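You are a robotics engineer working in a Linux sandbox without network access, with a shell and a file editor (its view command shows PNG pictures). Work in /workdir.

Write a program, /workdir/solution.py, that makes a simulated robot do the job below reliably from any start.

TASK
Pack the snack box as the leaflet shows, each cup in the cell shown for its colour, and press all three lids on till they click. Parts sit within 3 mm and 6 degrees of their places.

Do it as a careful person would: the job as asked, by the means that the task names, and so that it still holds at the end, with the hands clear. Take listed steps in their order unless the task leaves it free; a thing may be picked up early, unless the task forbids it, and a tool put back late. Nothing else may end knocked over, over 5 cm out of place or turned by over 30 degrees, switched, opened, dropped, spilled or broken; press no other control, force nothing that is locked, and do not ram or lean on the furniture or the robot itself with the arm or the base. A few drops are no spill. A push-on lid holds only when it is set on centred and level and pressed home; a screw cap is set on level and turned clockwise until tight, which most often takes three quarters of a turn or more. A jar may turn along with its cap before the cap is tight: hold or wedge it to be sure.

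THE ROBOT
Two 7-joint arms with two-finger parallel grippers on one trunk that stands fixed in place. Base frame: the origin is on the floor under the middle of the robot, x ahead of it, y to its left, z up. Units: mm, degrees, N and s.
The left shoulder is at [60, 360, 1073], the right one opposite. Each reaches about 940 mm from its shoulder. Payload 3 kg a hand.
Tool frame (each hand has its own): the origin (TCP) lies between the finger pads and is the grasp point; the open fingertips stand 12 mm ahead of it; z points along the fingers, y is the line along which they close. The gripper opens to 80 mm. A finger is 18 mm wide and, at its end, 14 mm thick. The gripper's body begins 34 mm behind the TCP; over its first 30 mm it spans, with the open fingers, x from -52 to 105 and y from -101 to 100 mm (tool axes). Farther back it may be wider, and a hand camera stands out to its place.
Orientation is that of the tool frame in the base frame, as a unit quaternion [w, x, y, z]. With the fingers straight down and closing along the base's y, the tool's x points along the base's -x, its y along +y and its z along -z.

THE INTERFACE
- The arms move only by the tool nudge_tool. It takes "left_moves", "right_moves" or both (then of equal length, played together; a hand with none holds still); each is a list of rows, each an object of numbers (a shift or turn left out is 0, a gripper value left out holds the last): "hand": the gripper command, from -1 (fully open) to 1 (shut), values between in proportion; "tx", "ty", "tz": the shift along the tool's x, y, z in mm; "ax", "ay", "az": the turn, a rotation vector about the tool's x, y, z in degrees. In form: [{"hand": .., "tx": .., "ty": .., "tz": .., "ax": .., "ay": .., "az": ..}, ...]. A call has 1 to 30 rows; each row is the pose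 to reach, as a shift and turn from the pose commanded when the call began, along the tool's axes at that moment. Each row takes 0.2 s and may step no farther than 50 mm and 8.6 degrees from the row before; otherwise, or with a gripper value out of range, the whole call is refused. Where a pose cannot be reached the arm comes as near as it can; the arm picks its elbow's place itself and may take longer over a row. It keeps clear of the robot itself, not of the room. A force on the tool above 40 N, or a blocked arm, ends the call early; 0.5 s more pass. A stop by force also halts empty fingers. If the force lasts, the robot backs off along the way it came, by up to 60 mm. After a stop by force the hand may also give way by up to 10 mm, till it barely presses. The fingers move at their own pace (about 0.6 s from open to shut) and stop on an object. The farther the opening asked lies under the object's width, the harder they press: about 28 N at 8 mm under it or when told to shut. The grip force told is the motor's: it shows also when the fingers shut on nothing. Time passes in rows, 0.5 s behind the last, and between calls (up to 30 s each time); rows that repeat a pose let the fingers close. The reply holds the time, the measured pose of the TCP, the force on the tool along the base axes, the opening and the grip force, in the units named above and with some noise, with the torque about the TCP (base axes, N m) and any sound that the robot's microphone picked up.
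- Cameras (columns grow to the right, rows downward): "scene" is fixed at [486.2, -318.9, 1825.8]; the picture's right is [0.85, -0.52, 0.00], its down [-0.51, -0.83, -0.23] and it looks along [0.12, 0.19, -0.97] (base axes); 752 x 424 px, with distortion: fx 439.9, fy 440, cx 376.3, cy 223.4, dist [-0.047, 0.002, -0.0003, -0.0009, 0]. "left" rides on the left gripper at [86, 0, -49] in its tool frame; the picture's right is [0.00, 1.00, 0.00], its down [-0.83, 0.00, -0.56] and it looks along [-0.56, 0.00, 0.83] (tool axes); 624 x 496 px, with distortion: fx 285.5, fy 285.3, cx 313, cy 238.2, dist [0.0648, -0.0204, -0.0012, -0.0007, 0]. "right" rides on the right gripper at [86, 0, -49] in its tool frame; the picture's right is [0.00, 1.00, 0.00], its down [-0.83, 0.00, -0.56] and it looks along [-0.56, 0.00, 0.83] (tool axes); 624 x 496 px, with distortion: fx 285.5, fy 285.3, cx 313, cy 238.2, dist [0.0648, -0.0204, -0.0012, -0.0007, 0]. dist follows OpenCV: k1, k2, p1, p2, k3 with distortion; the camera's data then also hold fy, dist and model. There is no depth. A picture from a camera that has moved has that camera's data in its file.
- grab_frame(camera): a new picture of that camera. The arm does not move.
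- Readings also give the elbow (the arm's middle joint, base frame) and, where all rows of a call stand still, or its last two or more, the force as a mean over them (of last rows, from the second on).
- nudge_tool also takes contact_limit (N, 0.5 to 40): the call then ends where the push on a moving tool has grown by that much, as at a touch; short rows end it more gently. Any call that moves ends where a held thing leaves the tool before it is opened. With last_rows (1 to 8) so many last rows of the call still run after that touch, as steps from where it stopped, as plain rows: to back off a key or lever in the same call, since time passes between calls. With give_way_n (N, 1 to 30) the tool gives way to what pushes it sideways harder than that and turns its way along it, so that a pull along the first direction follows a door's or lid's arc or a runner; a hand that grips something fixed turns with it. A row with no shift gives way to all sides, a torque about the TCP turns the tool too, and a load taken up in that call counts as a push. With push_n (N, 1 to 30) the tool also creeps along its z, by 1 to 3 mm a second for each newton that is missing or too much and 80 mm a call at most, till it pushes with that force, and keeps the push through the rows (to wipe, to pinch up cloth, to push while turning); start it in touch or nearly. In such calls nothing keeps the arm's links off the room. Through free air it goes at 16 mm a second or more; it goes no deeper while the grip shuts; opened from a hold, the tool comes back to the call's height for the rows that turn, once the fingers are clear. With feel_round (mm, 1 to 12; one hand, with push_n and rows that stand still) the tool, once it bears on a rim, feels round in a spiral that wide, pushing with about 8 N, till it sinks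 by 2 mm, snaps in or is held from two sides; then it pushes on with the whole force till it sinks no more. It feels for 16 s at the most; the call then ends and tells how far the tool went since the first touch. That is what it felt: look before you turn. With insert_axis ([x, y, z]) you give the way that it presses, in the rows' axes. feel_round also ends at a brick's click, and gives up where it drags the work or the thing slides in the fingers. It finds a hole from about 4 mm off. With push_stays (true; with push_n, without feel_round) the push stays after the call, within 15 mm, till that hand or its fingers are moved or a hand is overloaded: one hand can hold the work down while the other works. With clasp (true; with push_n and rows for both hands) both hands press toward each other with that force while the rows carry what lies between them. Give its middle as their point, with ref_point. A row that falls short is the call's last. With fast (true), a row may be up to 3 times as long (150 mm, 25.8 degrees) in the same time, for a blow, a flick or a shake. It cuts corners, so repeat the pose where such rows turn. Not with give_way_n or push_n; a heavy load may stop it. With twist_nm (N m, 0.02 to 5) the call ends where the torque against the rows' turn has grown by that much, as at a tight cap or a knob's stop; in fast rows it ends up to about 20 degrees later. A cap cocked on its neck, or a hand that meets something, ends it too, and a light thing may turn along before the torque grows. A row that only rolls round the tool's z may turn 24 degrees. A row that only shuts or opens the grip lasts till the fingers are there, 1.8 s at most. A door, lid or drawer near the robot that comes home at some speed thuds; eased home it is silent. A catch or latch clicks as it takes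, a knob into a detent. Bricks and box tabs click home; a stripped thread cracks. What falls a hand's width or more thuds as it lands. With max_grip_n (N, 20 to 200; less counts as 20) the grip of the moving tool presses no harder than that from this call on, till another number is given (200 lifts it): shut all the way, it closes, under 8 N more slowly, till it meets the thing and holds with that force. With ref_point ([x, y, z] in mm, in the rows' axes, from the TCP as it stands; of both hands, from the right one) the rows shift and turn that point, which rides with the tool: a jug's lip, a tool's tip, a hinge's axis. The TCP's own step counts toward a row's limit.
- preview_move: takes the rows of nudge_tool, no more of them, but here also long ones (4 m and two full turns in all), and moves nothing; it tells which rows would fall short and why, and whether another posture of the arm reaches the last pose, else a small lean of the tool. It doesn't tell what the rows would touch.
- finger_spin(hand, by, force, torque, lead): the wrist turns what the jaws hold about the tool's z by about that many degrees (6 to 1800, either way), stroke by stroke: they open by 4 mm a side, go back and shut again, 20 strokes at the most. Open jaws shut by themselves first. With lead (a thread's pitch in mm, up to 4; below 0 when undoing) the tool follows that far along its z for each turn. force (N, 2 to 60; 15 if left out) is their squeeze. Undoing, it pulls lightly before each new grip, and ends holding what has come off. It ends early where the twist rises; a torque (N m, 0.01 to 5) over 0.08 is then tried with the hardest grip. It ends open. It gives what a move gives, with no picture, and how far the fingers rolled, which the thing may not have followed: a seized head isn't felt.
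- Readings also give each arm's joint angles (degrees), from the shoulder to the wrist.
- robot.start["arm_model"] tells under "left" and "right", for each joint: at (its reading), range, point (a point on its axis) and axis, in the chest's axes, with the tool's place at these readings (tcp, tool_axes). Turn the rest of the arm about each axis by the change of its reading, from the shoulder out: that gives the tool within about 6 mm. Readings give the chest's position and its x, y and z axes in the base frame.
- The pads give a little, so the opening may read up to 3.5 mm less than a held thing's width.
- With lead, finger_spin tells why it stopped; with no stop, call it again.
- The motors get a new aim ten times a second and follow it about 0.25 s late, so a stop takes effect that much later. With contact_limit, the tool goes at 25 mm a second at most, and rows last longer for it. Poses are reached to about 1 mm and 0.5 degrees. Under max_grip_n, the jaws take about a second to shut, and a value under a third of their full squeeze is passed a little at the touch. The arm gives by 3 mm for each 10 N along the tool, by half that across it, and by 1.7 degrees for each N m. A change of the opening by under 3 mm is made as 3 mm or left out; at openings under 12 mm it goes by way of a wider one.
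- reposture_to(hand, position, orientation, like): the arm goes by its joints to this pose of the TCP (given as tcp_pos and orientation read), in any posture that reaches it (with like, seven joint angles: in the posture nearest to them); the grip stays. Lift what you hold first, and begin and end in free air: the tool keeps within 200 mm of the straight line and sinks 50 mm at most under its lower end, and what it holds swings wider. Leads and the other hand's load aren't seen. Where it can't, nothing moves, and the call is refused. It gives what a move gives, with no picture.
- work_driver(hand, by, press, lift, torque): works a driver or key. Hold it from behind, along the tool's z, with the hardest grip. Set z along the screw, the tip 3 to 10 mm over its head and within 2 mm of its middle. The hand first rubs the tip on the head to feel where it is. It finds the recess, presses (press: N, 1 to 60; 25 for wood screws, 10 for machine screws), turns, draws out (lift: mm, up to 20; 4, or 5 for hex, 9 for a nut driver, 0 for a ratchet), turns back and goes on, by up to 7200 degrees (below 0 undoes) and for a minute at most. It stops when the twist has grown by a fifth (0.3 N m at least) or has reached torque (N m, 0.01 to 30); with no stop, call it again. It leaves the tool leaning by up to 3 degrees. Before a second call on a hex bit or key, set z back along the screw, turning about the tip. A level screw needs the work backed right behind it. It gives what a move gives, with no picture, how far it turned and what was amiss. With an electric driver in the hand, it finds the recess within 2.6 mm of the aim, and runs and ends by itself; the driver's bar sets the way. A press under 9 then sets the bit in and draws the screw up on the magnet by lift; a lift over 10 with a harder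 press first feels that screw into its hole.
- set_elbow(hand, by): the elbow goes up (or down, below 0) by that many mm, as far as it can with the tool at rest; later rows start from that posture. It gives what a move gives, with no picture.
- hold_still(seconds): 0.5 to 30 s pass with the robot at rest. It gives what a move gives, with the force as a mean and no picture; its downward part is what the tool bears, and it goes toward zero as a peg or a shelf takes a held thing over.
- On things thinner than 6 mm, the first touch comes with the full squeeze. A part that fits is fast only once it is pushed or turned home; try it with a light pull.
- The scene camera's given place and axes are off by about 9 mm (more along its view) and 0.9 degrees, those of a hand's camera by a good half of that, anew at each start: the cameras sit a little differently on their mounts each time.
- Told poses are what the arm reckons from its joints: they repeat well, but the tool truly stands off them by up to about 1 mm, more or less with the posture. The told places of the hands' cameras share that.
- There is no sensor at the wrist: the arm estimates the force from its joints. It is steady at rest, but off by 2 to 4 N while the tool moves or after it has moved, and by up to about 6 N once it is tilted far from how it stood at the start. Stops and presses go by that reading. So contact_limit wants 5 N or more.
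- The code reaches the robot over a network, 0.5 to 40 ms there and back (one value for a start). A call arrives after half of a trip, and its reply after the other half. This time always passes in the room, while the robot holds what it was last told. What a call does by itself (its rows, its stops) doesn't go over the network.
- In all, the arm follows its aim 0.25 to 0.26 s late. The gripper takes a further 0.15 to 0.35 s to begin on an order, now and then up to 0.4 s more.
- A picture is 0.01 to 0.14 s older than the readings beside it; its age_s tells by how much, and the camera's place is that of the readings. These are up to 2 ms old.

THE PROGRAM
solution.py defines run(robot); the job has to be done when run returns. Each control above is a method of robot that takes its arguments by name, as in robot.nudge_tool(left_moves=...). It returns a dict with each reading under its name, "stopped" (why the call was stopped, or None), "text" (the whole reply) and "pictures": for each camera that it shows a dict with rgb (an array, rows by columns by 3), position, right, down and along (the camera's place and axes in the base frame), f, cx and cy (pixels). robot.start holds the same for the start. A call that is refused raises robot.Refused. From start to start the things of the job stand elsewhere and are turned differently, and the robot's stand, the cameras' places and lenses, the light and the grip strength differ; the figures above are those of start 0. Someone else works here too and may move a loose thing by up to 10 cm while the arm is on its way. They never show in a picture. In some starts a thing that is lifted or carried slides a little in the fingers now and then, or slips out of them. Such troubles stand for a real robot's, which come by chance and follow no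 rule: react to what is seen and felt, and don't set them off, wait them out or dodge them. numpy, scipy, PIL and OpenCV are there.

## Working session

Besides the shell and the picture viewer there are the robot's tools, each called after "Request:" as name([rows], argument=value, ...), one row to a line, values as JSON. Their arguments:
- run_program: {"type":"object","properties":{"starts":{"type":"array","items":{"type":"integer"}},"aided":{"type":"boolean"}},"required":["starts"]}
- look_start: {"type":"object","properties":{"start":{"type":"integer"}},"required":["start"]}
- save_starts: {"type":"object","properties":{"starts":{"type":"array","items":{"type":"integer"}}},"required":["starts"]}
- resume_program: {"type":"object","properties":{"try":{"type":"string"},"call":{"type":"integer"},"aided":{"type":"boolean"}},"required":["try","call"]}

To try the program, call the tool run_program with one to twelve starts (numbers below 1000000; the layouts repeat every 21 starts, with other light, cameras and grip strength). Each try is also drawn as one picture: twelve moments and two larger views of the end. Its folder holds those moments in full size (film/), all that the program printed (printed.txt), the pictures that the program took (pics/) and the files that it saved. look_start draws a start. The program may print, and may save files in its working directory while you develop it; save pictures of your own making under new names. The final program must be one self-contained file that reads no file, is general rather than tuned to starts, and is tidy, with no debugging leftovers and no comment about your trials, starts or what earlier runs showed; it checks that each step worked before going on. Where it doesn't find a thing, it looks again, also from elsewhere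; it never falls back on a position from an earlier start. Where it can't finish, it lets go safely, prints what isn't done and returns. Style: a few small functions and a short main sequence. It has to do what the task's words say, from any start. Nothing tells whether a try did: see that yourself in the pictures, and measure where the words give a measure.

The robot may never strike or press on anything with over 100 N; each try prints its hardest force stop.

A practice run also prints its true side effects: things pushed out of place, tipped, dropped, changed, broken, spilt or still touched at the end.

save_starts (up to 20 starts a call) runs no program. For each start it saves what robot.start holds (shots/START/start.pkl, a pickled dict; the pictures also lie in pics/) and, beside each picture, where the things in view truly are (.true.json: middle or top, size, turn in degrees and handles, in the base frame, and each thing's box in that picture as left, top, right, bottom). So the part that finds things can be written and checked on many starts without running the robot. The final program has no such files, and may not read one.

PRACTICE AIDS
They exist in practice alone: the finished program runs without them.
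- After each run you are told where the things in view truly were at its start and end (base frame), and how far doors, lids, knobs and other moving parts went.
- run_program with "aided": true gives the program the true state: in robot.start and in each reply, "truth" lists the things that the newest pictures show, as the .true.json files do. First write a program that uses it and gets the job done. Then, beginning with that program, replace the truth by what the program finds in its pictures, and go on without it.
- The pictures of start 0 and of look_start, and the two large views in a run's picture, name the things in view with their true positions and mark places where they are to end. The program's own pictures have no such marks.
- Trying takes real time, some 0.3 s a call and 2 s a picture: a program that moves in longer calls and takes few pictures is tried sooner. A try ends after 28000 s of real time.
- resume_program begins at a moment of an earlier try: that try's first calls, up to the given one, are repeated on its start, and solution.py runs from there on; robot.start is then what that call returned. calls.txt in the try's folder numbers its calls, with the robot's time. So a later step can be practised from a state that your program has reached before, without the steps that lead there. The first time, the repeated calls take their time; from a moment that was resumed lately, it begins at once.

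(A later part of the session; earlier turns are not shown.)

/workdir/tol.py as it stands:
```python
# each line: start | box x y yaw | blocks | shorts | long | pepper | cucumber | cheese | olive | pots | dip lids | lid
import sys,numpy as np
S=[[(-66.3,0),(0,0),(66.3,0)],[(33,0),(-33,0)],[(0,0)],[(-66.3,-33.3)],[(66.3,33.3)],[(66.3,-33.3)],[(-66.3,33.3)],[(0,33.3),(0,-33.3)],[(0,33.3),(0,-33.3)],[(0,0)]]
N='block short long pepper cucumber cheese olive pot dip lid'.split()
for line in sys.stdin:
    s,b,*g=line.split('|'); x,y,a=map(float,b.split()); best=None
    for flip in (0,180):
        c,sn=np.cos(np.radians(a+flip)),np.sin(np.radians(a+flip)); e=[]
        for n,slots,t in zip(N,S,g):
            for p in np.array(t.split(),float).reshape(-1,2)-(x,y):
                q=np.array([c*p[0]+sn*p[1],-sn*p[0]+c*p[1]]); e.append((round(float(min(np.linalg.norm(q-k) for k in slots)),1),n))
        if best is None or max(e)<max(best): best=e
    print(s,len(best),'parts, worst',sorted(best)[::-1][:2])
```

View /workdir/tmp/out.png

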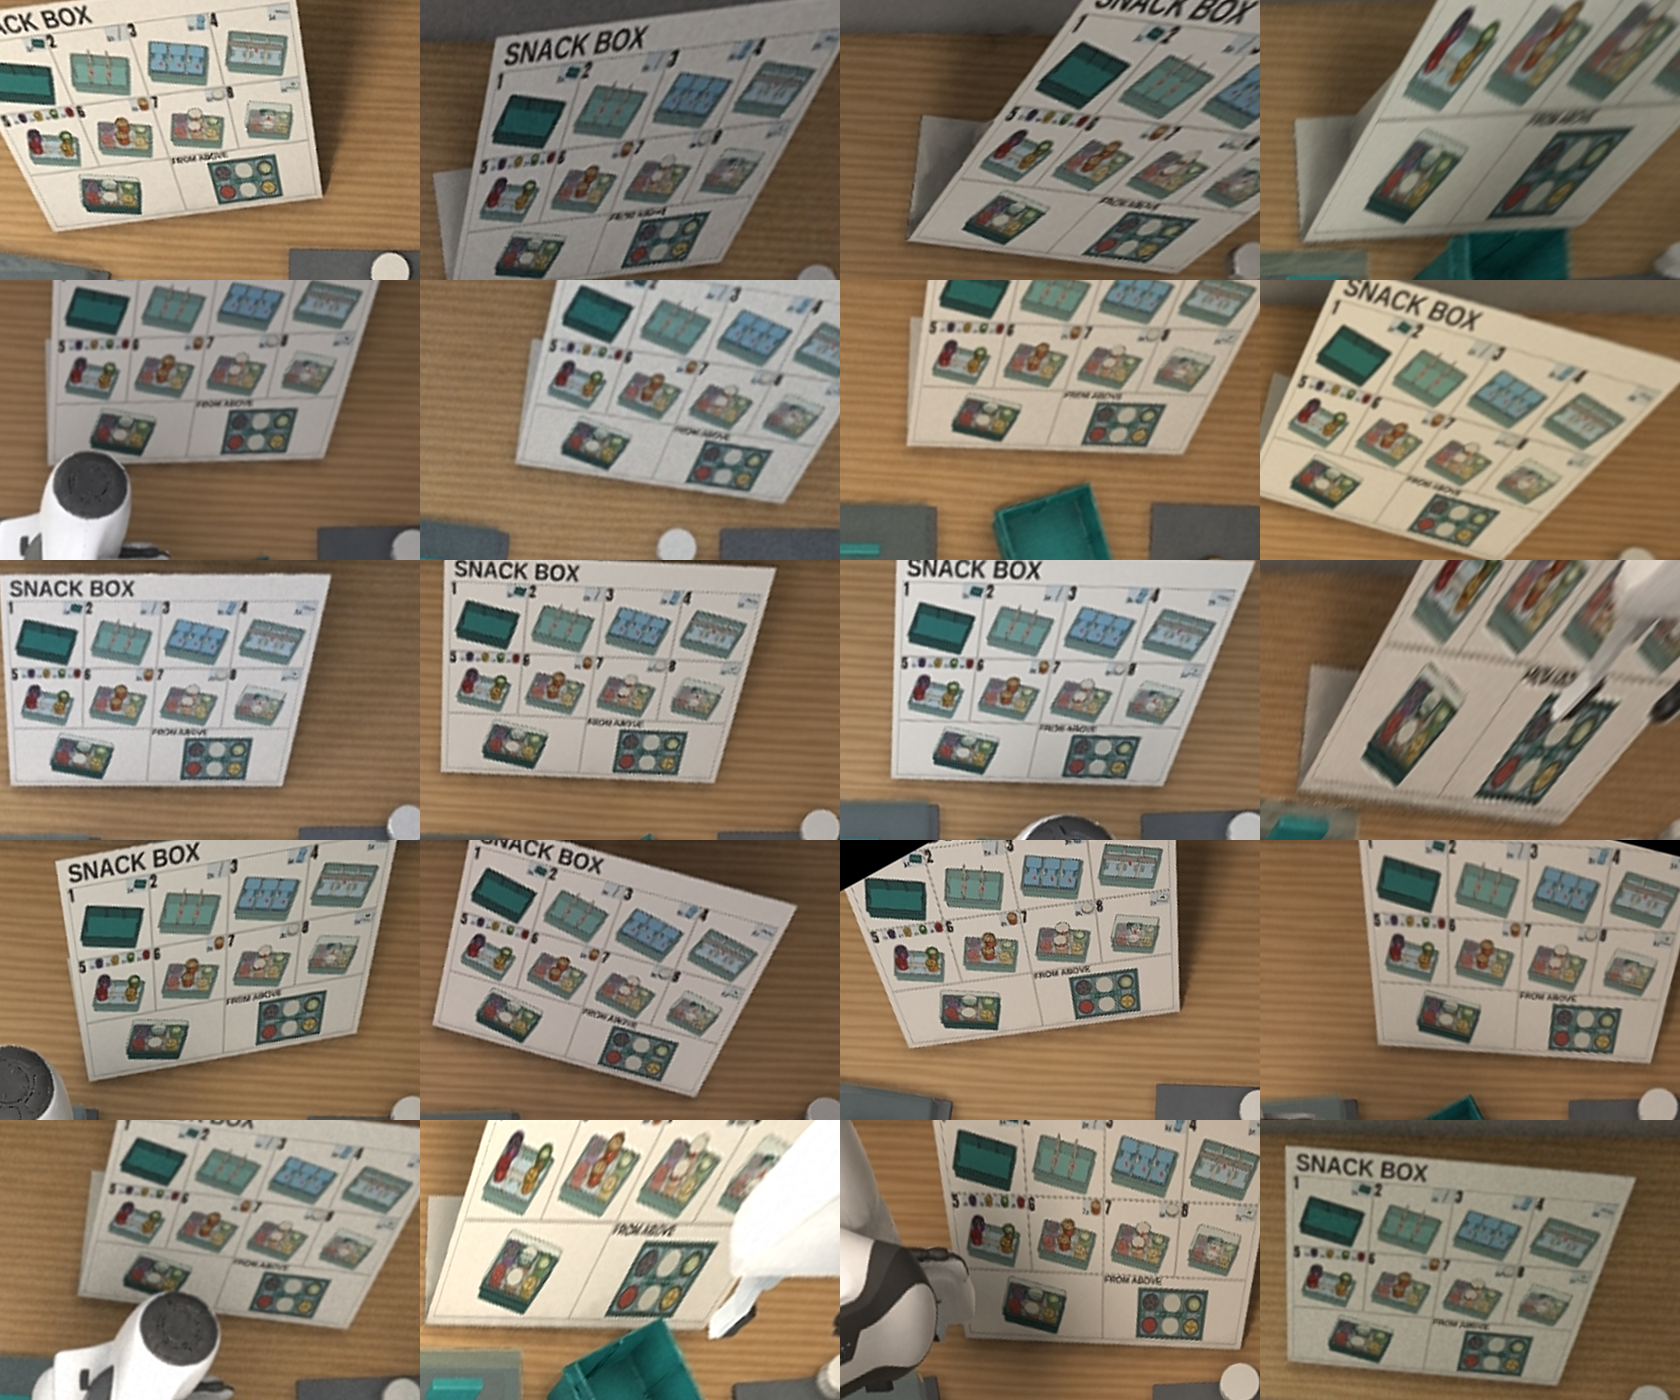

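Request:
run_program(starts=[120,121,122,123,124,125,126,127,128])

```text
start 120: the program ran to its end; ended at 966 s after 580 calls; force stops 0; side effects: none; picture: runs/041_start120/film.png
truly, at the start (base frame, mm): snack box middle [681.0, 78.0, 767.0], turned -153.0 degrees; cooling block middle [535.0, 449.0, 758.0], turned 50.0 degrees; cooling block middle [563.0, 344.0, 758.0], turned -86.0 degrees; cooling block middle [569.0, 256.0, 758.0], turned -86.0 degrees; short divider middle [560.0, -145.0, 772.0], turned 0.0 degrees; short divider middle [560.0, -185.0, 772.0], turned 0.0 degrees; long divider middle [600.0, -105.0, 762.0], turned 0.0 degrees; pepper cup middle [606.0, -330.0, 770.0], turned -90.0 degrees; cucumber cup middle [689.0, -162.0, 770.0], turned 27.0 degrees; cheese cup middle [606.0, -247.0, 770.0], turned -90.0 degrees; olive cup middle [522.0, -330.0, 770.0], turned -90.0 degrees; hummus pot middle [496.0, -239.0, 770.0], turned -81.0 degrees; hummus pot middle [681.0, -319.0, 770.0], turned 88.0 degrees; dip lid middle [796.0, -224.0, 754.0], turned -124.0 degrees; dip lid middle [771.0, -344.0, 754.0], turned -117.0 degrees; snack box lid middle [735.0, 356.0, 778.0], turned -86.0 degrees
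truly, at the end (base frame, mm): snack box middle [633.0, 50.0, 767.0], turned -153.0 degrees; cooling block middle [575.0, 19.0, 754.0], turned 27.0 degrees; cooling block middle [634.0, 51.0, 754.0], turned -153.0 degrees; cooling block middle [692.0, 81.0, 754.0], turned -153.0 degrees; short divider middle [605.0, 34.0, 768.0], turned 117.0 degrees; short divider middle [663.0, 65.0, 768.0], turned 117.0 degrees; long divider middle [634.0, 49.0, 778.0], turned 27.0 degrees; pepper cup middle [677.0, 109.0, 786.0], turned -67.0 degrees; cucumber cup middle [590.0, -10.0, 786.0], turned 40.0 degrees; cheese cup middle [559.0, 49.0, 786.0], turned -71.0 degrees; olive cup middle [707.0, 51.0, 786.0], turned -126.0 degrees; hummus pot middle [649.0, 20.0, 786.0], turned -28.0 degrees; hummus pot middle [618.0, 78.0, 786.0], turned 112.0 degrees; dip lid middle [649.0, 20.0, 805.0], turned -113.0 degrees; dip lid middle [618.0, 78.0, 805.0], turned -95.0 degrees; snack box lid middle [633.0, 49.0, 815.0], turned 27.0 degrees
cooling block: it slipped out of the left hand
olive cup: it slipped out of the right hand
olive cup: it slipped out of the right hand
cheese cup: it slipped out of the right hand
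The box is packed and all three lids have clicked.

start 121: the program ran to its end; ended at 768 s after 455 calls; force stops 0; side effects: none; picture: runs/041_start121/film.png
truly, at the start (base frame, mm): snack box middle [636.0, 24.0, 767.0], turned 168.0 degrees; cooling block middle [573.0, 424.0, 758.0], turned 154.0 degrees; cooling block middle [565.0, 314.0, 758.0], turned -93.0 degrees; cooling block middle [515.0, 205.0, 758.0], turned -126.0 degrees; short divider middle [536.0, -211.0, 772.0], turned 3.0 degrees; short divider middle [538.0, -251.0, 772.0], turned 3.0 degrees; long divider middle [575.0, -169.0, 762.0], turned 3.0 degrees; pepper cup middle [591.0, -394.0, 770.0], turned -87.0 degrees; cucumber cup middle [503.0, -315.0, 770.0], turned -87.0 degrees; cheese cup middle [652.0, -311.0, 770.0], turned -1.0 degrees; olive cup middle [507.0, -398.0, 770.0], turned -87.0 degrees; hummus pot middle [664.0, -230.0, 770.0], turned 14.0 degrees; hummus pot middle [675.0, -390.0, 770.0], turned -87.0 degrees; dip lid middle [758.0, -303.0, 754.0], turned -87.0 degrees; dip lid middle [762.0, -386.0, 754.0], turned -87.0 degrees; snack box lid middle [737.0, 306.0, 778.0], turned -93.0 degrees
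truly, at the end (base frame, mm): snack box middle [640.0, 23.0, 767.0], turned 168.0 degrees; cooling block middle [704.0, 9.0, 754.0], turned -12.0 degrees; cooling block middle [639.0, 24.0, 754.0], turned 168.0 degrees; cooling block middle [575.0, 38.0, 754.0], turned 168.0 degrees; short divider middle [673.0, 16.0, 768.0], turned 78.0 degrees; short divider middle [608.0, 30.0, 768.0], turned 78.0 degrees; long divider middle [640.0, 23.0, 778.0], turned -12.0 degrees; pepper cup middle [567.0, 4.0, 786.0], turned -95.0 degrees; cucumber cup middle [711.0, 41.0, 786.0], turned -65.0 degrees; cheese cup middle [698.0, -23.0, 786.0], turned -29.0 degrees; olive cup middle [583.0, 70.0, 786.0], turned -115.0 degrees; hummus pot middle [633.0, -8.0, 786.0], turned -95.0 degrees; dip lid middle [647.0, 55.0, 805.0], turned -105.0 degrees; dip lid middle [634.0, -8.0, 806.0], turned -95.0 degrees; snack box lid middle [640.0, 23.0, 815.0], turned -12.0 degrees; snack box cup board middle [630.0, -287.0, 749.0], turned -87.0 degrees
short divider: it slipped out of the right hand
cheese cup: it is no longer where it was
The box is packed and all three lids have clicked.

start 122: the program ran to its end; ended at 868 s after 516 calls; force stops 0; side effects: none; picture: runs/041_start122/film.png
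truly, at the start (base frame, mm): snack box middle [771.0, 31.0, 767.0], turned 26.0 degrees; cooling block middle [619.0, 398.0, 758.0], turned -90.0 degrees; cooling block middle [618.0, 310.0, 758.0], turned -90.0 degrees; cooling block middle [544.0, 180.0, 757.0], turned 18.0 degrees; short divider middle [594.0, -212.0, 772.0], turned 3.0 degrees; short divider middle [596.0, -252.0, 772.0], turned 3.0 degrees; long divider middle [631.0, -170.0, 762.0], turned 3.0 degrees; pepper cup middle [675.0, -396.0, 770.0], turned -3.0 degrees; cucumber cup middle [562.0, -316.0, 770.0], turned -87.0 degrees; cheese cup middle [645.0, -311.0, 770.0], turned -87.0 degrees; olive cup middle [551.0, -397.0, 770.0], turned 17.0 degrees; hummus pot middle [729.0, -306.0, 770.0], turned -87.0 degrees; hummus pot middle [721.0, -227.0, 770.0], turned -99.0 degrees; dip lid middle [847.0, -293.0, 754.0], turned -34.0 degrees; dip lid middle [778.0, -401.0, 754.0], turned -26.0 degrees; snack box lid middle [790.0, 309.0, 778.0], turned -90.0 degrees
truly, at the end (base frame, mm): snack box middle [666.0, 7.0, 767.0], turned 27.0 degrees; cooling block middle [607.0, -22.0, 754.0], turned -153.0 degrees; cooling block middle [666.0, 8.0, 754.0], turned -153.0 degrees; cooling block middle [725.0, 39.0, 754.0], turned 27.0 degrees; short divider middle [637.0, -8.0, 768.0], turned 117.0 degrees; short divider middle [695.0, 22.0, 768.0], turned 117.0 degrees; long divider middle [666.0, 8.0, 778.0], turned 27.0 degrees; pepper cup middle [709.0, 67.0, 786.0], turned 29.0 degrees; cucumber cup middle [623.0, -52.0, 786.0], turned -75.0 degrees; cheese cup middle [592.0, 8.0, 786.0], turned -11.0 degrees; olive cup middle [740.0, 9.0, 786.0], turned 39.0 degrees; hummus pot middle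 [651.0, 37.0, 786.0], turned -65.0 degrees; hummus pot middle [681.0, -21.0, 786.0], turned -87.0 degrees; dip lid middle [681.0, -21.0, 806.0], turned -11.0 degrees; dip lid middle [651.0, 38.0, 806.0], turned 6.0 degrees; snack box lid middle [666.0, 8.0, 815.0], turned 27.0 degrees
cheese cup: it is no longer where it was
The box is packed and all three lids have clicked.

start 123: the program ran to its end; ended at 742 s after 462 calls; force stops 0; side effects: none; picture: runs/041_start123/film.png
truly, at the start (base frame, mm): snack box middle [480.0, 4.0, 767.0], turned -143.0 degrees; cooling block middle [413.0, 393.0, 758.0], turned -26.0 degrees; cooling block middle [418.0, 280.0, 758.0], turned -82.0 degrees; cooling block middle [430.0, 193.0, 758.0], turned -82.0 degrees; short divider middle [415.0, -201.0, 772.0], turned 2.0 degrees; short divider middle [416.0, -241.0, 772.0], turned 2.0 degrees; long divider middle [454.0, -160.0, 762.0], turned 2.0 degrees; pepper cup middle [466.0, -384.0, 770.0], turned -88.0 degrees; cucumber cup middle [380.0, -304.0, 770.0], turned -88.0 degrees; cheese cup middle [569.0, -206.0, 770.0], turned -65.0 degrees; olive cup middle [357.0, -396.0, 770.0], turned -97.0 degrees; hummus pot middle [469.0, -310.0, 770.0], turned -152.0 degrees; hummus pot middle [550.0, -382.0, 770.0], turned -88.0 degrees; dip lid middle [662.0, -270.0, 754.0], turned -109.0 degrees; dip lid middle [662.0, -404.0, 752.0], turned -174.0 degrees; snack box lid middle [588.0, 305.0, 778.0], turned -82.0 degrees
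truly, at the end (base frame, mm): snack box middle [480.0, 2.0, 767.0], turned -143.0 degrees; cooling block middle [426.0, -39.0, 754.0], turned -143.0 degrees; cooling block middle [479.0, 3.0, 754.0], turned -143.0 degrees; cooling block middle [532.0, 44.0, 754.0], turned -143.0 degrees; short divider middle [454.0, -18.0, 768.0], turned 127.0 degrees; short divider middle [507.0, 22.0, 768.0], turned 127.0 degrees; long divider middle [480.0, 2.0, 778.0], turned 37.0 degrees; pepper cup middle [514.0, 68.0, 786.0], turned -47.0 degrees; cucumber cup middle [446.0, -65.0, 786.0], turned -46.0 degrees; cheese cup middle [406.0, -11.0, 786.0], turned -53.0 degrees; olive cup middle [553.0, 14.0, 786.0], turned -6.0 degrees; hummus pot middle [500.0, -25.0, 786.0], turned -117.0 degrees; hummus pot middle [460.0, 28.0, 786.0], turned -56.0 degrees; dip lid middle [500.0, -25.0, 805.0], turned -77.0 degrees; dip lid middle [460.0, 29.0, 806.0], turned -42.0 degrees; snack box lid middle [480.0, 2.0, 815.0], turned 37.0 degrees
hummus pot: it is no longer where it was
The box is packed and all three lids have clicked.

start 124: the program ran to its end; ended at 897 s after 544 calls; force stops 0; side effects: none; picture: runs/041_start124/film.png
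truly, at the start (base frame, mm): snack box middle [811.0, 60.0, 767.0], turned -97.0 degrees; cooling block middle [667.0, 430.0, 758.0], turned -92.0 degrees; cooling block middle [664.0, 342.0, 758.0], turned -92.0 degrees; cooling block middle [640.0, 240.0, 758.0], turned -77.0 degrees; short divider middle [660.0, -145.0, 772.0], turned 0.0 degrees; short divider middle [660.0, -185.0, 772.0], turned 0.0 degrees; long divider middle [700.0, -105.0, 762.0], turned 0.0 degrees; pepper cup middle [706.0, -330.0, 770.0], turned -90.0 degrees; cucumber cup middle [622.0, -247.0, 770.0], turned -90.0 degrees; cheese cup middle [706.0, -247.0, 770.0], turned -90.0 degrees; olive cup middle [570.0, -346.0, 767.0], turned 19.0 degrees; hummus pot middle [790.0, -247.0, 770.0], turned -90.0 degrees; hummus pot middle [790.0, -330.0, 770.0], turned -90.0 degrees; dip lid middle [918.0, -245.0, 753.0], turned 66.0 degrees; dip lid middle [899.0, -335.0, 754.0], turned 70.0 degrees; snack box lid middle [836.0, 336.0, 778.0], turned -92.0 degrees
truly, at the end (base frame, mm): snack box middle [641.0, 35.0, 767.0], turned -97.0 degrees; cooling block middle [633.0, -31.0, 754.0], turned -98.0 degrees; cooling block middle [641.0, 35.0, 754.0], turned -97.0 degrees; cooling block middle [648.0, 101.0, 754.0], turned -98.0 degrees; short divider middle [638.0, 2.0, 768.0], turned -7.0 degrees; short divider middle [647.0, 67.0, 768.0], turned -7.0 degrees; long divider middle [642.0, 35.0, 778.0], turned 83.0 degrees; pepper cup middle [617.0, 105.0, 786.0], turned -102.0 degrees; cucumber cup middle [666.0, -35.0, 786.0], turned -112.0 degrees; cheese cup middle [600.0, -27.0, 786.0], turned -117.0 degrees; olive cup middle [684.0, 96.0, 786.0], turned -34.0 degrees; hummus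 pot middle [674.0, 30.0, 786.0], turned -102.0 degrees; hummus pot middle [608.0, 38.0, 786.0], turned -103.0 degrees; dip lid middle [674.0, 30.0, 805.0], turned -177.0 degrees; dip lid middle [608.0, 39.0, 806.0], turned -42.0 degrees; snack box lid middle [641.0, 35.0, 814.0], turned -98.0 degrees
long divider: the box had to be moved away from it
cheese cup: it is no longer where it was
The box is packed and all three lids have clicked.

start 125: the program ran to its end; ended at 780 s after 481 calls; force stops 0; side effects: none; picture: runs/041_start125/film.png
truly, at the start (base frame, mm): snack box middle [683.0, 13.0, 767.0], turned 108.0 degrees; cooling block middle [468.0, 404.0, 758.0], turned -66.0 degrees; cooling block middle [503.0, 305.0, 758.0], turned -90.0 degrees; cooling block middle [491.0, 171.0, 757.0], turned -20.0 degrees; short divider middle [510.0, -195.0, 772.0], turned 0.0 degrees; short divider middle [510.0, -235.0, 772.0], turned 0.0 degrees; long divider middle [550.0, -155.0, 762.0], turned 0.0 degrees; pepper cup middle [556.0, -380.0, 770.0], turned -90.0 degrees; cucumber cup middle [472.0, -297.0, 770.0], turned -90.0 degrees; cheese cup middle [556.0, -297.0, 770.0], turned -90.0 degrees; olive cup middle [449.0, -381.0, 770.0], turned -69.0 degrees; hummus pot middle [640.0, -297.0, 770.0], turned -90.0 degrees; hummus pot middle [659.0, -229.0, 770.0], turned -3.0 degrees; dip lid middle [761.0, -275.0, 754.0], turned 117.0 degrees; dip lid middle [728.0, -380.0, 754.0], turned -90.0 degrees; snack box lid middle [675.0, 305.0, 778.0], turned -90.0 degrees
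truly, at the end (base frame, mm): snack box middle [676.0, 22.0, 767.0], turned 108.0 degrees; cooling block middle [697.0, -41.0, 754.0], turned -71.0 degrees; cooling block middle [676.0, 22.0, 754.0], turned -72.0 degrees; cooling block middle [655.0, 84.0, 754.0], turned 109.0 degrees; short divider middle [687.0, -9.0, 768.0], turned 18.0 degrees; short divider middle [666.0, 54.0, 768.0], turned 18.0 degrees; long divider middle [676.0, 22.0, 778.0], turned 109.0 degrees; pepper cup middle [623.0, 75.0, 786.0], turned -76.0 degrees; cucumber cup middle [729.0, -29.0, 786.0], turned -57.0 degrees; cheese cup middle [666.0, -52.0, 786.0], turned -86.0 degrees; olive cup middle [688.0, 96.0, 786.0], turned -125.0 degrees; hummus pot middle [645.0, 13.0, 786.0], turned -76.0 degrees; hummus pot middle [708.0, 33.0, 786.0], turned 1.0 degrees; dip lid middle [708.0, 33.0, 806.0], turned 119.0 degrees; dip lid middle [645.0, 13.0, 806.0], turned -66.0 degrees; snack box lid middle [677.0, 22.0, 815.0], turned -71.0 degrees
cooling block: it slipped out of the left hand
cucumber cup: it slipped out of the right hand
The box is packed and all three lids have clicked.

start 126: the program ran to its end; ended at 841 s after 503 calls; force stops 0; side effects: none; picture: runs/041_start126/film.png
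truly, at the start (base frame, mm): snack box middle [687.0, -24.0, 767.0], turned 174.0 degrees; cooling block middle [591.0, 369.0, 758.0], turned -136.0 degrees; cooling block middle [619.0, 245.0, 758.0], turned -99.0 degrees; cooling block middle [606.0, 158.0, 758.0], turned -99.0 degrees; short divider middle [630.0, -246.0, 772.0], turned -1.0 degrees; short divider middle [630.0, -286.0, 772.0], turned -1.0 degrees; long divider middle [671.0, -206.0, 762.0], turned -1.0 degrees; pepper cup middle [685.0, -453.0, 770.0], turned 17.0 degrees; cucumber cup middle [544.0, -344.0, 768.0], turned -172.0 degrees; cheese cup middle [675.0, -348.0, 770.0], turned -91.0 degrees; olive cup middle [590.0, -430.0, 770.0], turned -91.0 degrees; hummus pot middle [768.0, -333.0, 770.0], turned -94.0 degrees; hummus pot middle [758.0, -432.0, 770.0], turned -91.0 degrees; dip lid middle [847.0, -350.0, 754.0], turned -91.0 degrees; dip lid middle [846.0, -433.0, 754.0], turned -91.0 degrees; snack box lid middle [789.0, 218.0, 778.0], turned -99.0 degrees
truly, at the end (base frame, mm): snack box middle [647.0, -20.0, 767.0], turned 174.0 degrees; cooling block middle [713.0, -28.0, 754.0], turned 173.0 degrees; cooling block middle [648.0, -20.0, 754.0], turned 173.0 degrees; cooling block middle [579.0, -12.0, 754.0], turned 174.0 degrees; short divider middle [680.0, -23.0, 768.0], turned 84.0 degrees; short divider middle [615.0, -16.0, 768.0], turned 83.0 degrees; long divider middle [647.0, -20.0, 778.0], turned -6.0 degrees; pepper cup middle [578.0, -45.0, 786.0], turned 16.0 degrees; cucumber cup middle [717.0, 5.0, 786.0], turned 136.0 degrees; cheese cup middle [709.0, -60.0, 786.0], turned -102.0 degrees; olive cup middle [585.0, 20.0, 786.0], turned -92.0 degrees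; hummus pot middle [643.0, -52.0, 786.0], turned -92.0 degrees; dip lid middle [651.0, 13.0, 806.0], turned -102.0 degrees; dip lid middle [643.0, -52.0, 805.0], turned -92.0 degrees; snack box lid middle [648.0, -20.0, 815.0], turned -7.0 degrees; snack box cup board middle [719.0, -327.0, 749.0], turned -91.0 degrees
cucumber cup: it is no longer where it was
The box is packed and all three lids have clicked.

start 127: the program ran to its end; ended at 750 s after 446 calls; force stops 0; side effects: none; picture: runs/041_start127/film.png
truly, at the start (base frame, mm): snack box middle [661.0, 0.0, 767.0], turned 8.0 degrees; cooling block middle [566.0, 359.0, 758.0], turned -75.0 degrees; cooling block middle [564.0, 247.0, 758.0], turned -90.0 degrees; cooling block middle [564.0, 159.0, 758.0], turned -90.0 degrees; short divider middle [560.0, -245.0, 772.0], turned 0.0 degrees; short divider middle [560.0, -285.0, 772.0], turned 0.0 degrees; long divider middle [600.0, -205.0, 762.0], turned 0.0 degrees; pepper cup middle [613.0, -451.0, 770.0], turned -40.0 degrees; cucumber cup middle [522.0, -347.0, 770.0], turned -90.0 degrees; cheese cup middle [606.0, -347.0, 770.0], turned -90.0 degrees; olive cup middle [508.0, -437.0, 770.0], turned -25.0 degrees; hummus pot middle [678.0, -330.0, 770.0], turned -6.0 degrees; hummus pot middle [690.0, -430.0, 770.0], turned -90.0 degrees; dip lid middle [865.0, -341.0, 746.0], turned -58.0 degrees; dip lid middle [777.0, -430.0, 754.0], turned -90.0 degrees; snack box lid middle [736.0, 247.0, 778.0], turned -90.0 degrees
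truly, at the end (base frame, mm): snack box middle [662.0, 3.0, 767.0], turned 8.0 degrees; cooling block middle [596.0, -6.0, 754.0], turned -172.0 degrees; cooling block middle [663.0, 4.0, 754.0], turned -173.0 degrees; cooling block middle [728.0, 12.0, 754.0], turned -173.0 degrees; short divider middle [629.0, -2.0, 768.0], turned 98.0 degrees; short divider middle [694.0, 7.0, 768.0], turned 98.0 degrees; long divider middle [662.0, 3.0, 778.0], turned 8.0 degrees; pepper cup middle [723.0, 44.0, 786.0], turned 13.0 degrees; cucumber cup middle [600.0, -39.0, 786.0], turned -67.0 degrees; cheese cup middle [592.0, 26.0, 786.0], turned -87.0 degrees; olive cup middle [731.0, -21.0, 786.0], turned 27.0 degrees; hummus pot middle [666.0, -30.0, 786.0], turned -4.0 degrees; hummus pot middle [657.0, 35.0, 786.0], turned -77.0 degrees; dip lid middle [657.0, 35.0, 805.0], turned -156.0 degrees; dip lid middle [666.0, -30.0, 805.0], turned -77.0 degrees; snack box lid middle [662.0, 2.0, 815.0], turned 8.0 degrees
The box is packed and all three lids have clicked.

start 128: the program ran to its end; ended at 778 s after 471 calls; force stops 0; side effects: none; picture: runs/041_start128/film.png
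truly, at the start (base frame, mm): snack box middle [662.0, 85.0, 767.0], turned -101.0 degrees; cooling block middle [562.0, 458.0, 758.0], turned -59.0 degrees; cooling block middle [568.0, 352.0, 758.0], turned -90.0 degrees; cooling block middle [569.0, 264.0, 758.0], turned -90.0 degrees; short divider middle [560.0, -145.0, 772.0], turned 0.0 degrees; short divider middle [560.0, -185.0, 772.0], turned 0.0 degrees; long divider middle [600.0, -105.0, 762.0], turned 0.0 degrees; pepper cup middle [606.0, -330.0, 770.0], turned -90.0 degrees; cucumber cup middle [705.0, -149.0, 770.0], turned -2.0 degrees; cheese cup middle [606.0, -247.0, 770.0], turned -90.0 degrees; olive cup middle [467.0, -257.0, 766.0], turned -121.0 degrees; hummus pot middle [674.0, -223.0, 770.0], turned 91.0 degrees; hummus pot middle [690.0, -330.0, 770.0], turned -90.0 degrees; dip lid middle [889.0, -263.0, 746.0], turned 10.0 degrees; dip lid middle [826.0, -350.0, 751.0], turned 99.0 degrees; snack box lid middle [750.0, 355.0, 778.0], turned 84.0 degrees
truly, at the end (base frame, mm): snack box middle [623.0, 59.0, 767.0], turned -102.0 degrees; cooling block middle [609.0, -5.0, 754.0], turned -103.0 degrees; cooling block middle [624.0, 59.0, 754.0], turned -102.0 degrees; cooling block middle [637.0, 125.0, 754.0], turned -102.0 degrees; short divider middle [616.0, 27.0, 768.0], turned -12.0 degrees; short divider middle [630.0, 92.0, 768.0], turned -12.0 degrees; long divider middle [623.0, 60.0, 778.0], turned 78.0 degrees; pepper cup middle [604.0, 131.0, 786.0], turned -107.0 degrees; cucumber cup middle [642.0, -13.0, 786.0], turned -30.0 degrees; cheese cup middle [577.0, 1.0, 786.0], turned -118.0 degrees; olive cup middle [670.0, 117.0, 786.0], turned -63.0 degrees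; hummus pot middle [656.0, 52.0, 786.0], turned 65.0 degrees; hummus pot middle [592.0, 67.0, 786.0], turned -108.0 degrees; dip lid middle [592.0, 67.0, 805.0], turned -129.0 degrees; dip lid middle [656.0, 52.0, 805.0], turned -38.0 degrees; snack box lid middle [623.0, 59.0, 814.0], turned 78.0 degrees
olive cup: it slipped out of the right hand
The box is packed and all three lids have clicked.
```

```bash
cd /workdir && python3 tol.py <<'E'
120|633 50 -153|575 19 634 51 692 81|605 34 663 65|634 49|677 109|590 -10|559 49|707 51|649 20 618 78|649 20 618 78|633 49
121|640 23 168|704 9 639 24 575 38|673 16 608 30|640 23|567 4|711 41|698 -23|583 70|633 -8|647 55 634 -8|640 23
122|666 7 27|607 -22 666 8 725 39|637 -8 695 22|666 8|709 67|623 -52|592 8|740 9|651 37 681 -21|681 -21 651 38|666 8
123|480 2 -143|426 -39 479 3 532 44|454 -18 507 22|480 2|514 68|446 -65|406 -11|553 14|500 -25 460 28|500 -25 460 29|480 2
124|641 35 -97|633 -31 641 35 648 101|638 2 647 67|642 35|617 105|666 -35|600 -27|684 96|674 30 608 38|674 30 608 39|641 35
125|676 22 108|697 -41 676 22 655 84|687 -9 666 54|676 22|623 75|729 -29|666 -52|688 96|645 13 708 33|708 33 645 13|677 22
126|647 -20 174|713 -28 648 -20 579 -12|680 -23 615 -16|647 -20|578 -45|717 5|709 -60|585 20|643 -52|651 13 643 -52|648 -20
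127|662 3 8|596 -6 663 4 728 12|629 -2 694 7|662 3|723 44|600 -39|592 26|731 -21|666 -30 657 35|657 35 666 -30|662 2
128|623 59 -102|609 -5 624 59 637 125|616 27 630 92|623 60|604 131|642 -13|577 1|670 117|656 52 592 67|592 67 656 52|623 59
E
cat runs/040_*/printed.txt runs/041_*/printed.txt | sed 's/^[^:]*: //' | sort | uniq -c; echo "starts with slips: $(grep -l slipped runs/040_*/printed.txt runs/041_*/printed.txt | wc -l)"
cmp solution.py solution_040.py && cmp solution.py runs/041_start128/solution.py && echo same
grep -nE "^import|^from|#" solution.py | cut -c1-150
```

```text
120 15 parts, worst [(1.7, 'short'), (1.7, 'pot')]
121 14 parts, worst [(1.8, 'dip'), (1.6, 'pot')]
122 15 parts, worst [(1.9, 'block'), (1.7, 'pot')]
123 15 parts, worst [(2.3, 'block'), (1.5, 'block')]
124 15 parts, worst [(2.1, 'short'), (2.0, 'olive')]
125 15 parts, worst [(2.0, 'cucumber'), (1.5, 'pot')]
126 14 parts, worst [(2.3, 'block'), (1.3, 'pepper')]
127 15 parts, worst [(1.4, 'block'), (1.3, 'olive')]
128 15 parts, worst [(1.9, 'pot'), (1.9, 'dip')]
     21 The box is packed and all three lids have clicked.
      9 it is no longer where it was
      5 it slipped out of the left hand
     11 it slipped out of the right hand
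      1 the box had to be moved away from it
starts with slips: 8
same
5:from contextlib import suppress
6:from dataclasses import dataclass
7:from functools import cache
8:from itertools import product
10:import cv2
11:import numpy as np
12:from numpy.linalg import inv, norm
13:from scipy.spatial.transform import Rotation
28:# ---------------------------------------------------------------- geometry
96:# ---------------------------------------------------------------- the parts
99:RIM, FLOOR, DECK = 54.0, 4.0, 24.0  # above the box's foot: its rim, its floor, the blocks' top
101:WOOD = np.array([1.28, 1, .7])  # the table's red, green and blue in white light
103:# hue, half the hue range, least saturation
154:SNUG = (SHORT, LONG, LID)  # parts that have no play in their places
176:# ---------------------------------------------------------------- seeing
270:    keep = points[:, 2] > 20  # the box's foot is lost in its shadow
473:# ---------------------------------------------------------------- moving
476:CLEAR = TABLE + 82  # all that stands on the table ends below this height
477:AIM = 34  # the camera looks across the fingers at this angle
478:TURNS = (0, -60, -120, -170, 60)  # ways to look, from the arm's own bearing
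479:SPAN = 712  # the wrist gets this far from the shoulder
661:# ---------------------------------------------------------------- the table
780:# ---------------------------------------------------------------- making the box reachable
858:# ---------------------------------------------------------------- choosing a hold
860:HOPELESS = 200  # no hold is tried that costs more
1008:        ends = [pose(shift * part + then) @ rest for part in (.6, 1)]  # the part may lag behind the fingers
1016:    if kind in DIVIDERS:  # out of a gap lengthwise, to be drawn sideways after that
1059:# ---------------------------------------------------------------- finding and picking
1181:    for _ in range(2):  # a stretched arm may feel a touch where there is none
1190:    with suppress(Trouble):  # fingertips that rest on the table may trip the force stop as they close
1297:# ---------------------------------------------------------------- placing
1350:        if gap(bench.box, known) < 4:  # the two arms reckon a little differently
1393:# ---------------------------------------------------------------- checking
1459:# ---------------------------------------------------------------- the job
1497:# the leaflet's steps in their order, with the places of its view from above
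```

```bash
cd /workdir && python3 - <<'E'
from PIL import Image
import glob
runs=sorted(glob.glob('runs/041_start*'))
W=Image.new('RGB',(500*3,397*3))
for i,r in enumerate(runs):
    W.paste(Image.open(sorted(glob.glob(r+'/pics/*.png'))[-1]).convert('RGB').resize((500,397)),(500*(i%3),397*(i//3)))
W.save('tmp/out.png')
E
```

```text
(no output)
```

View /workdir/tmp/out.png

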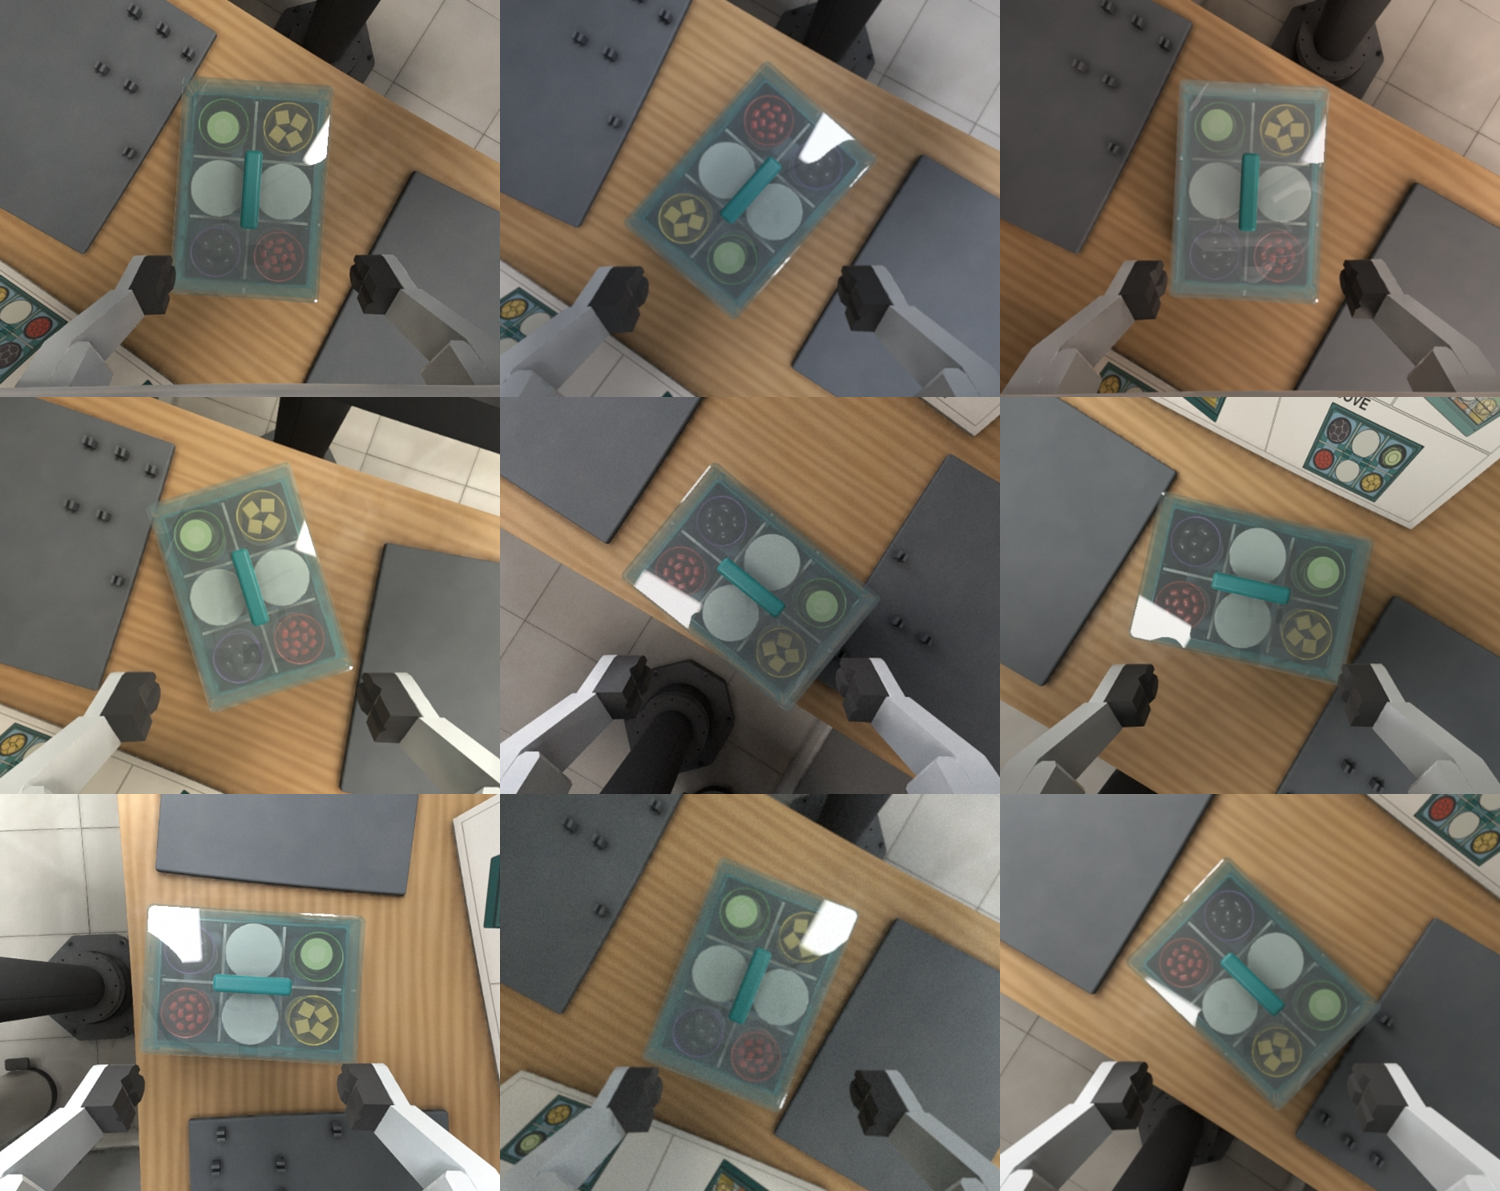

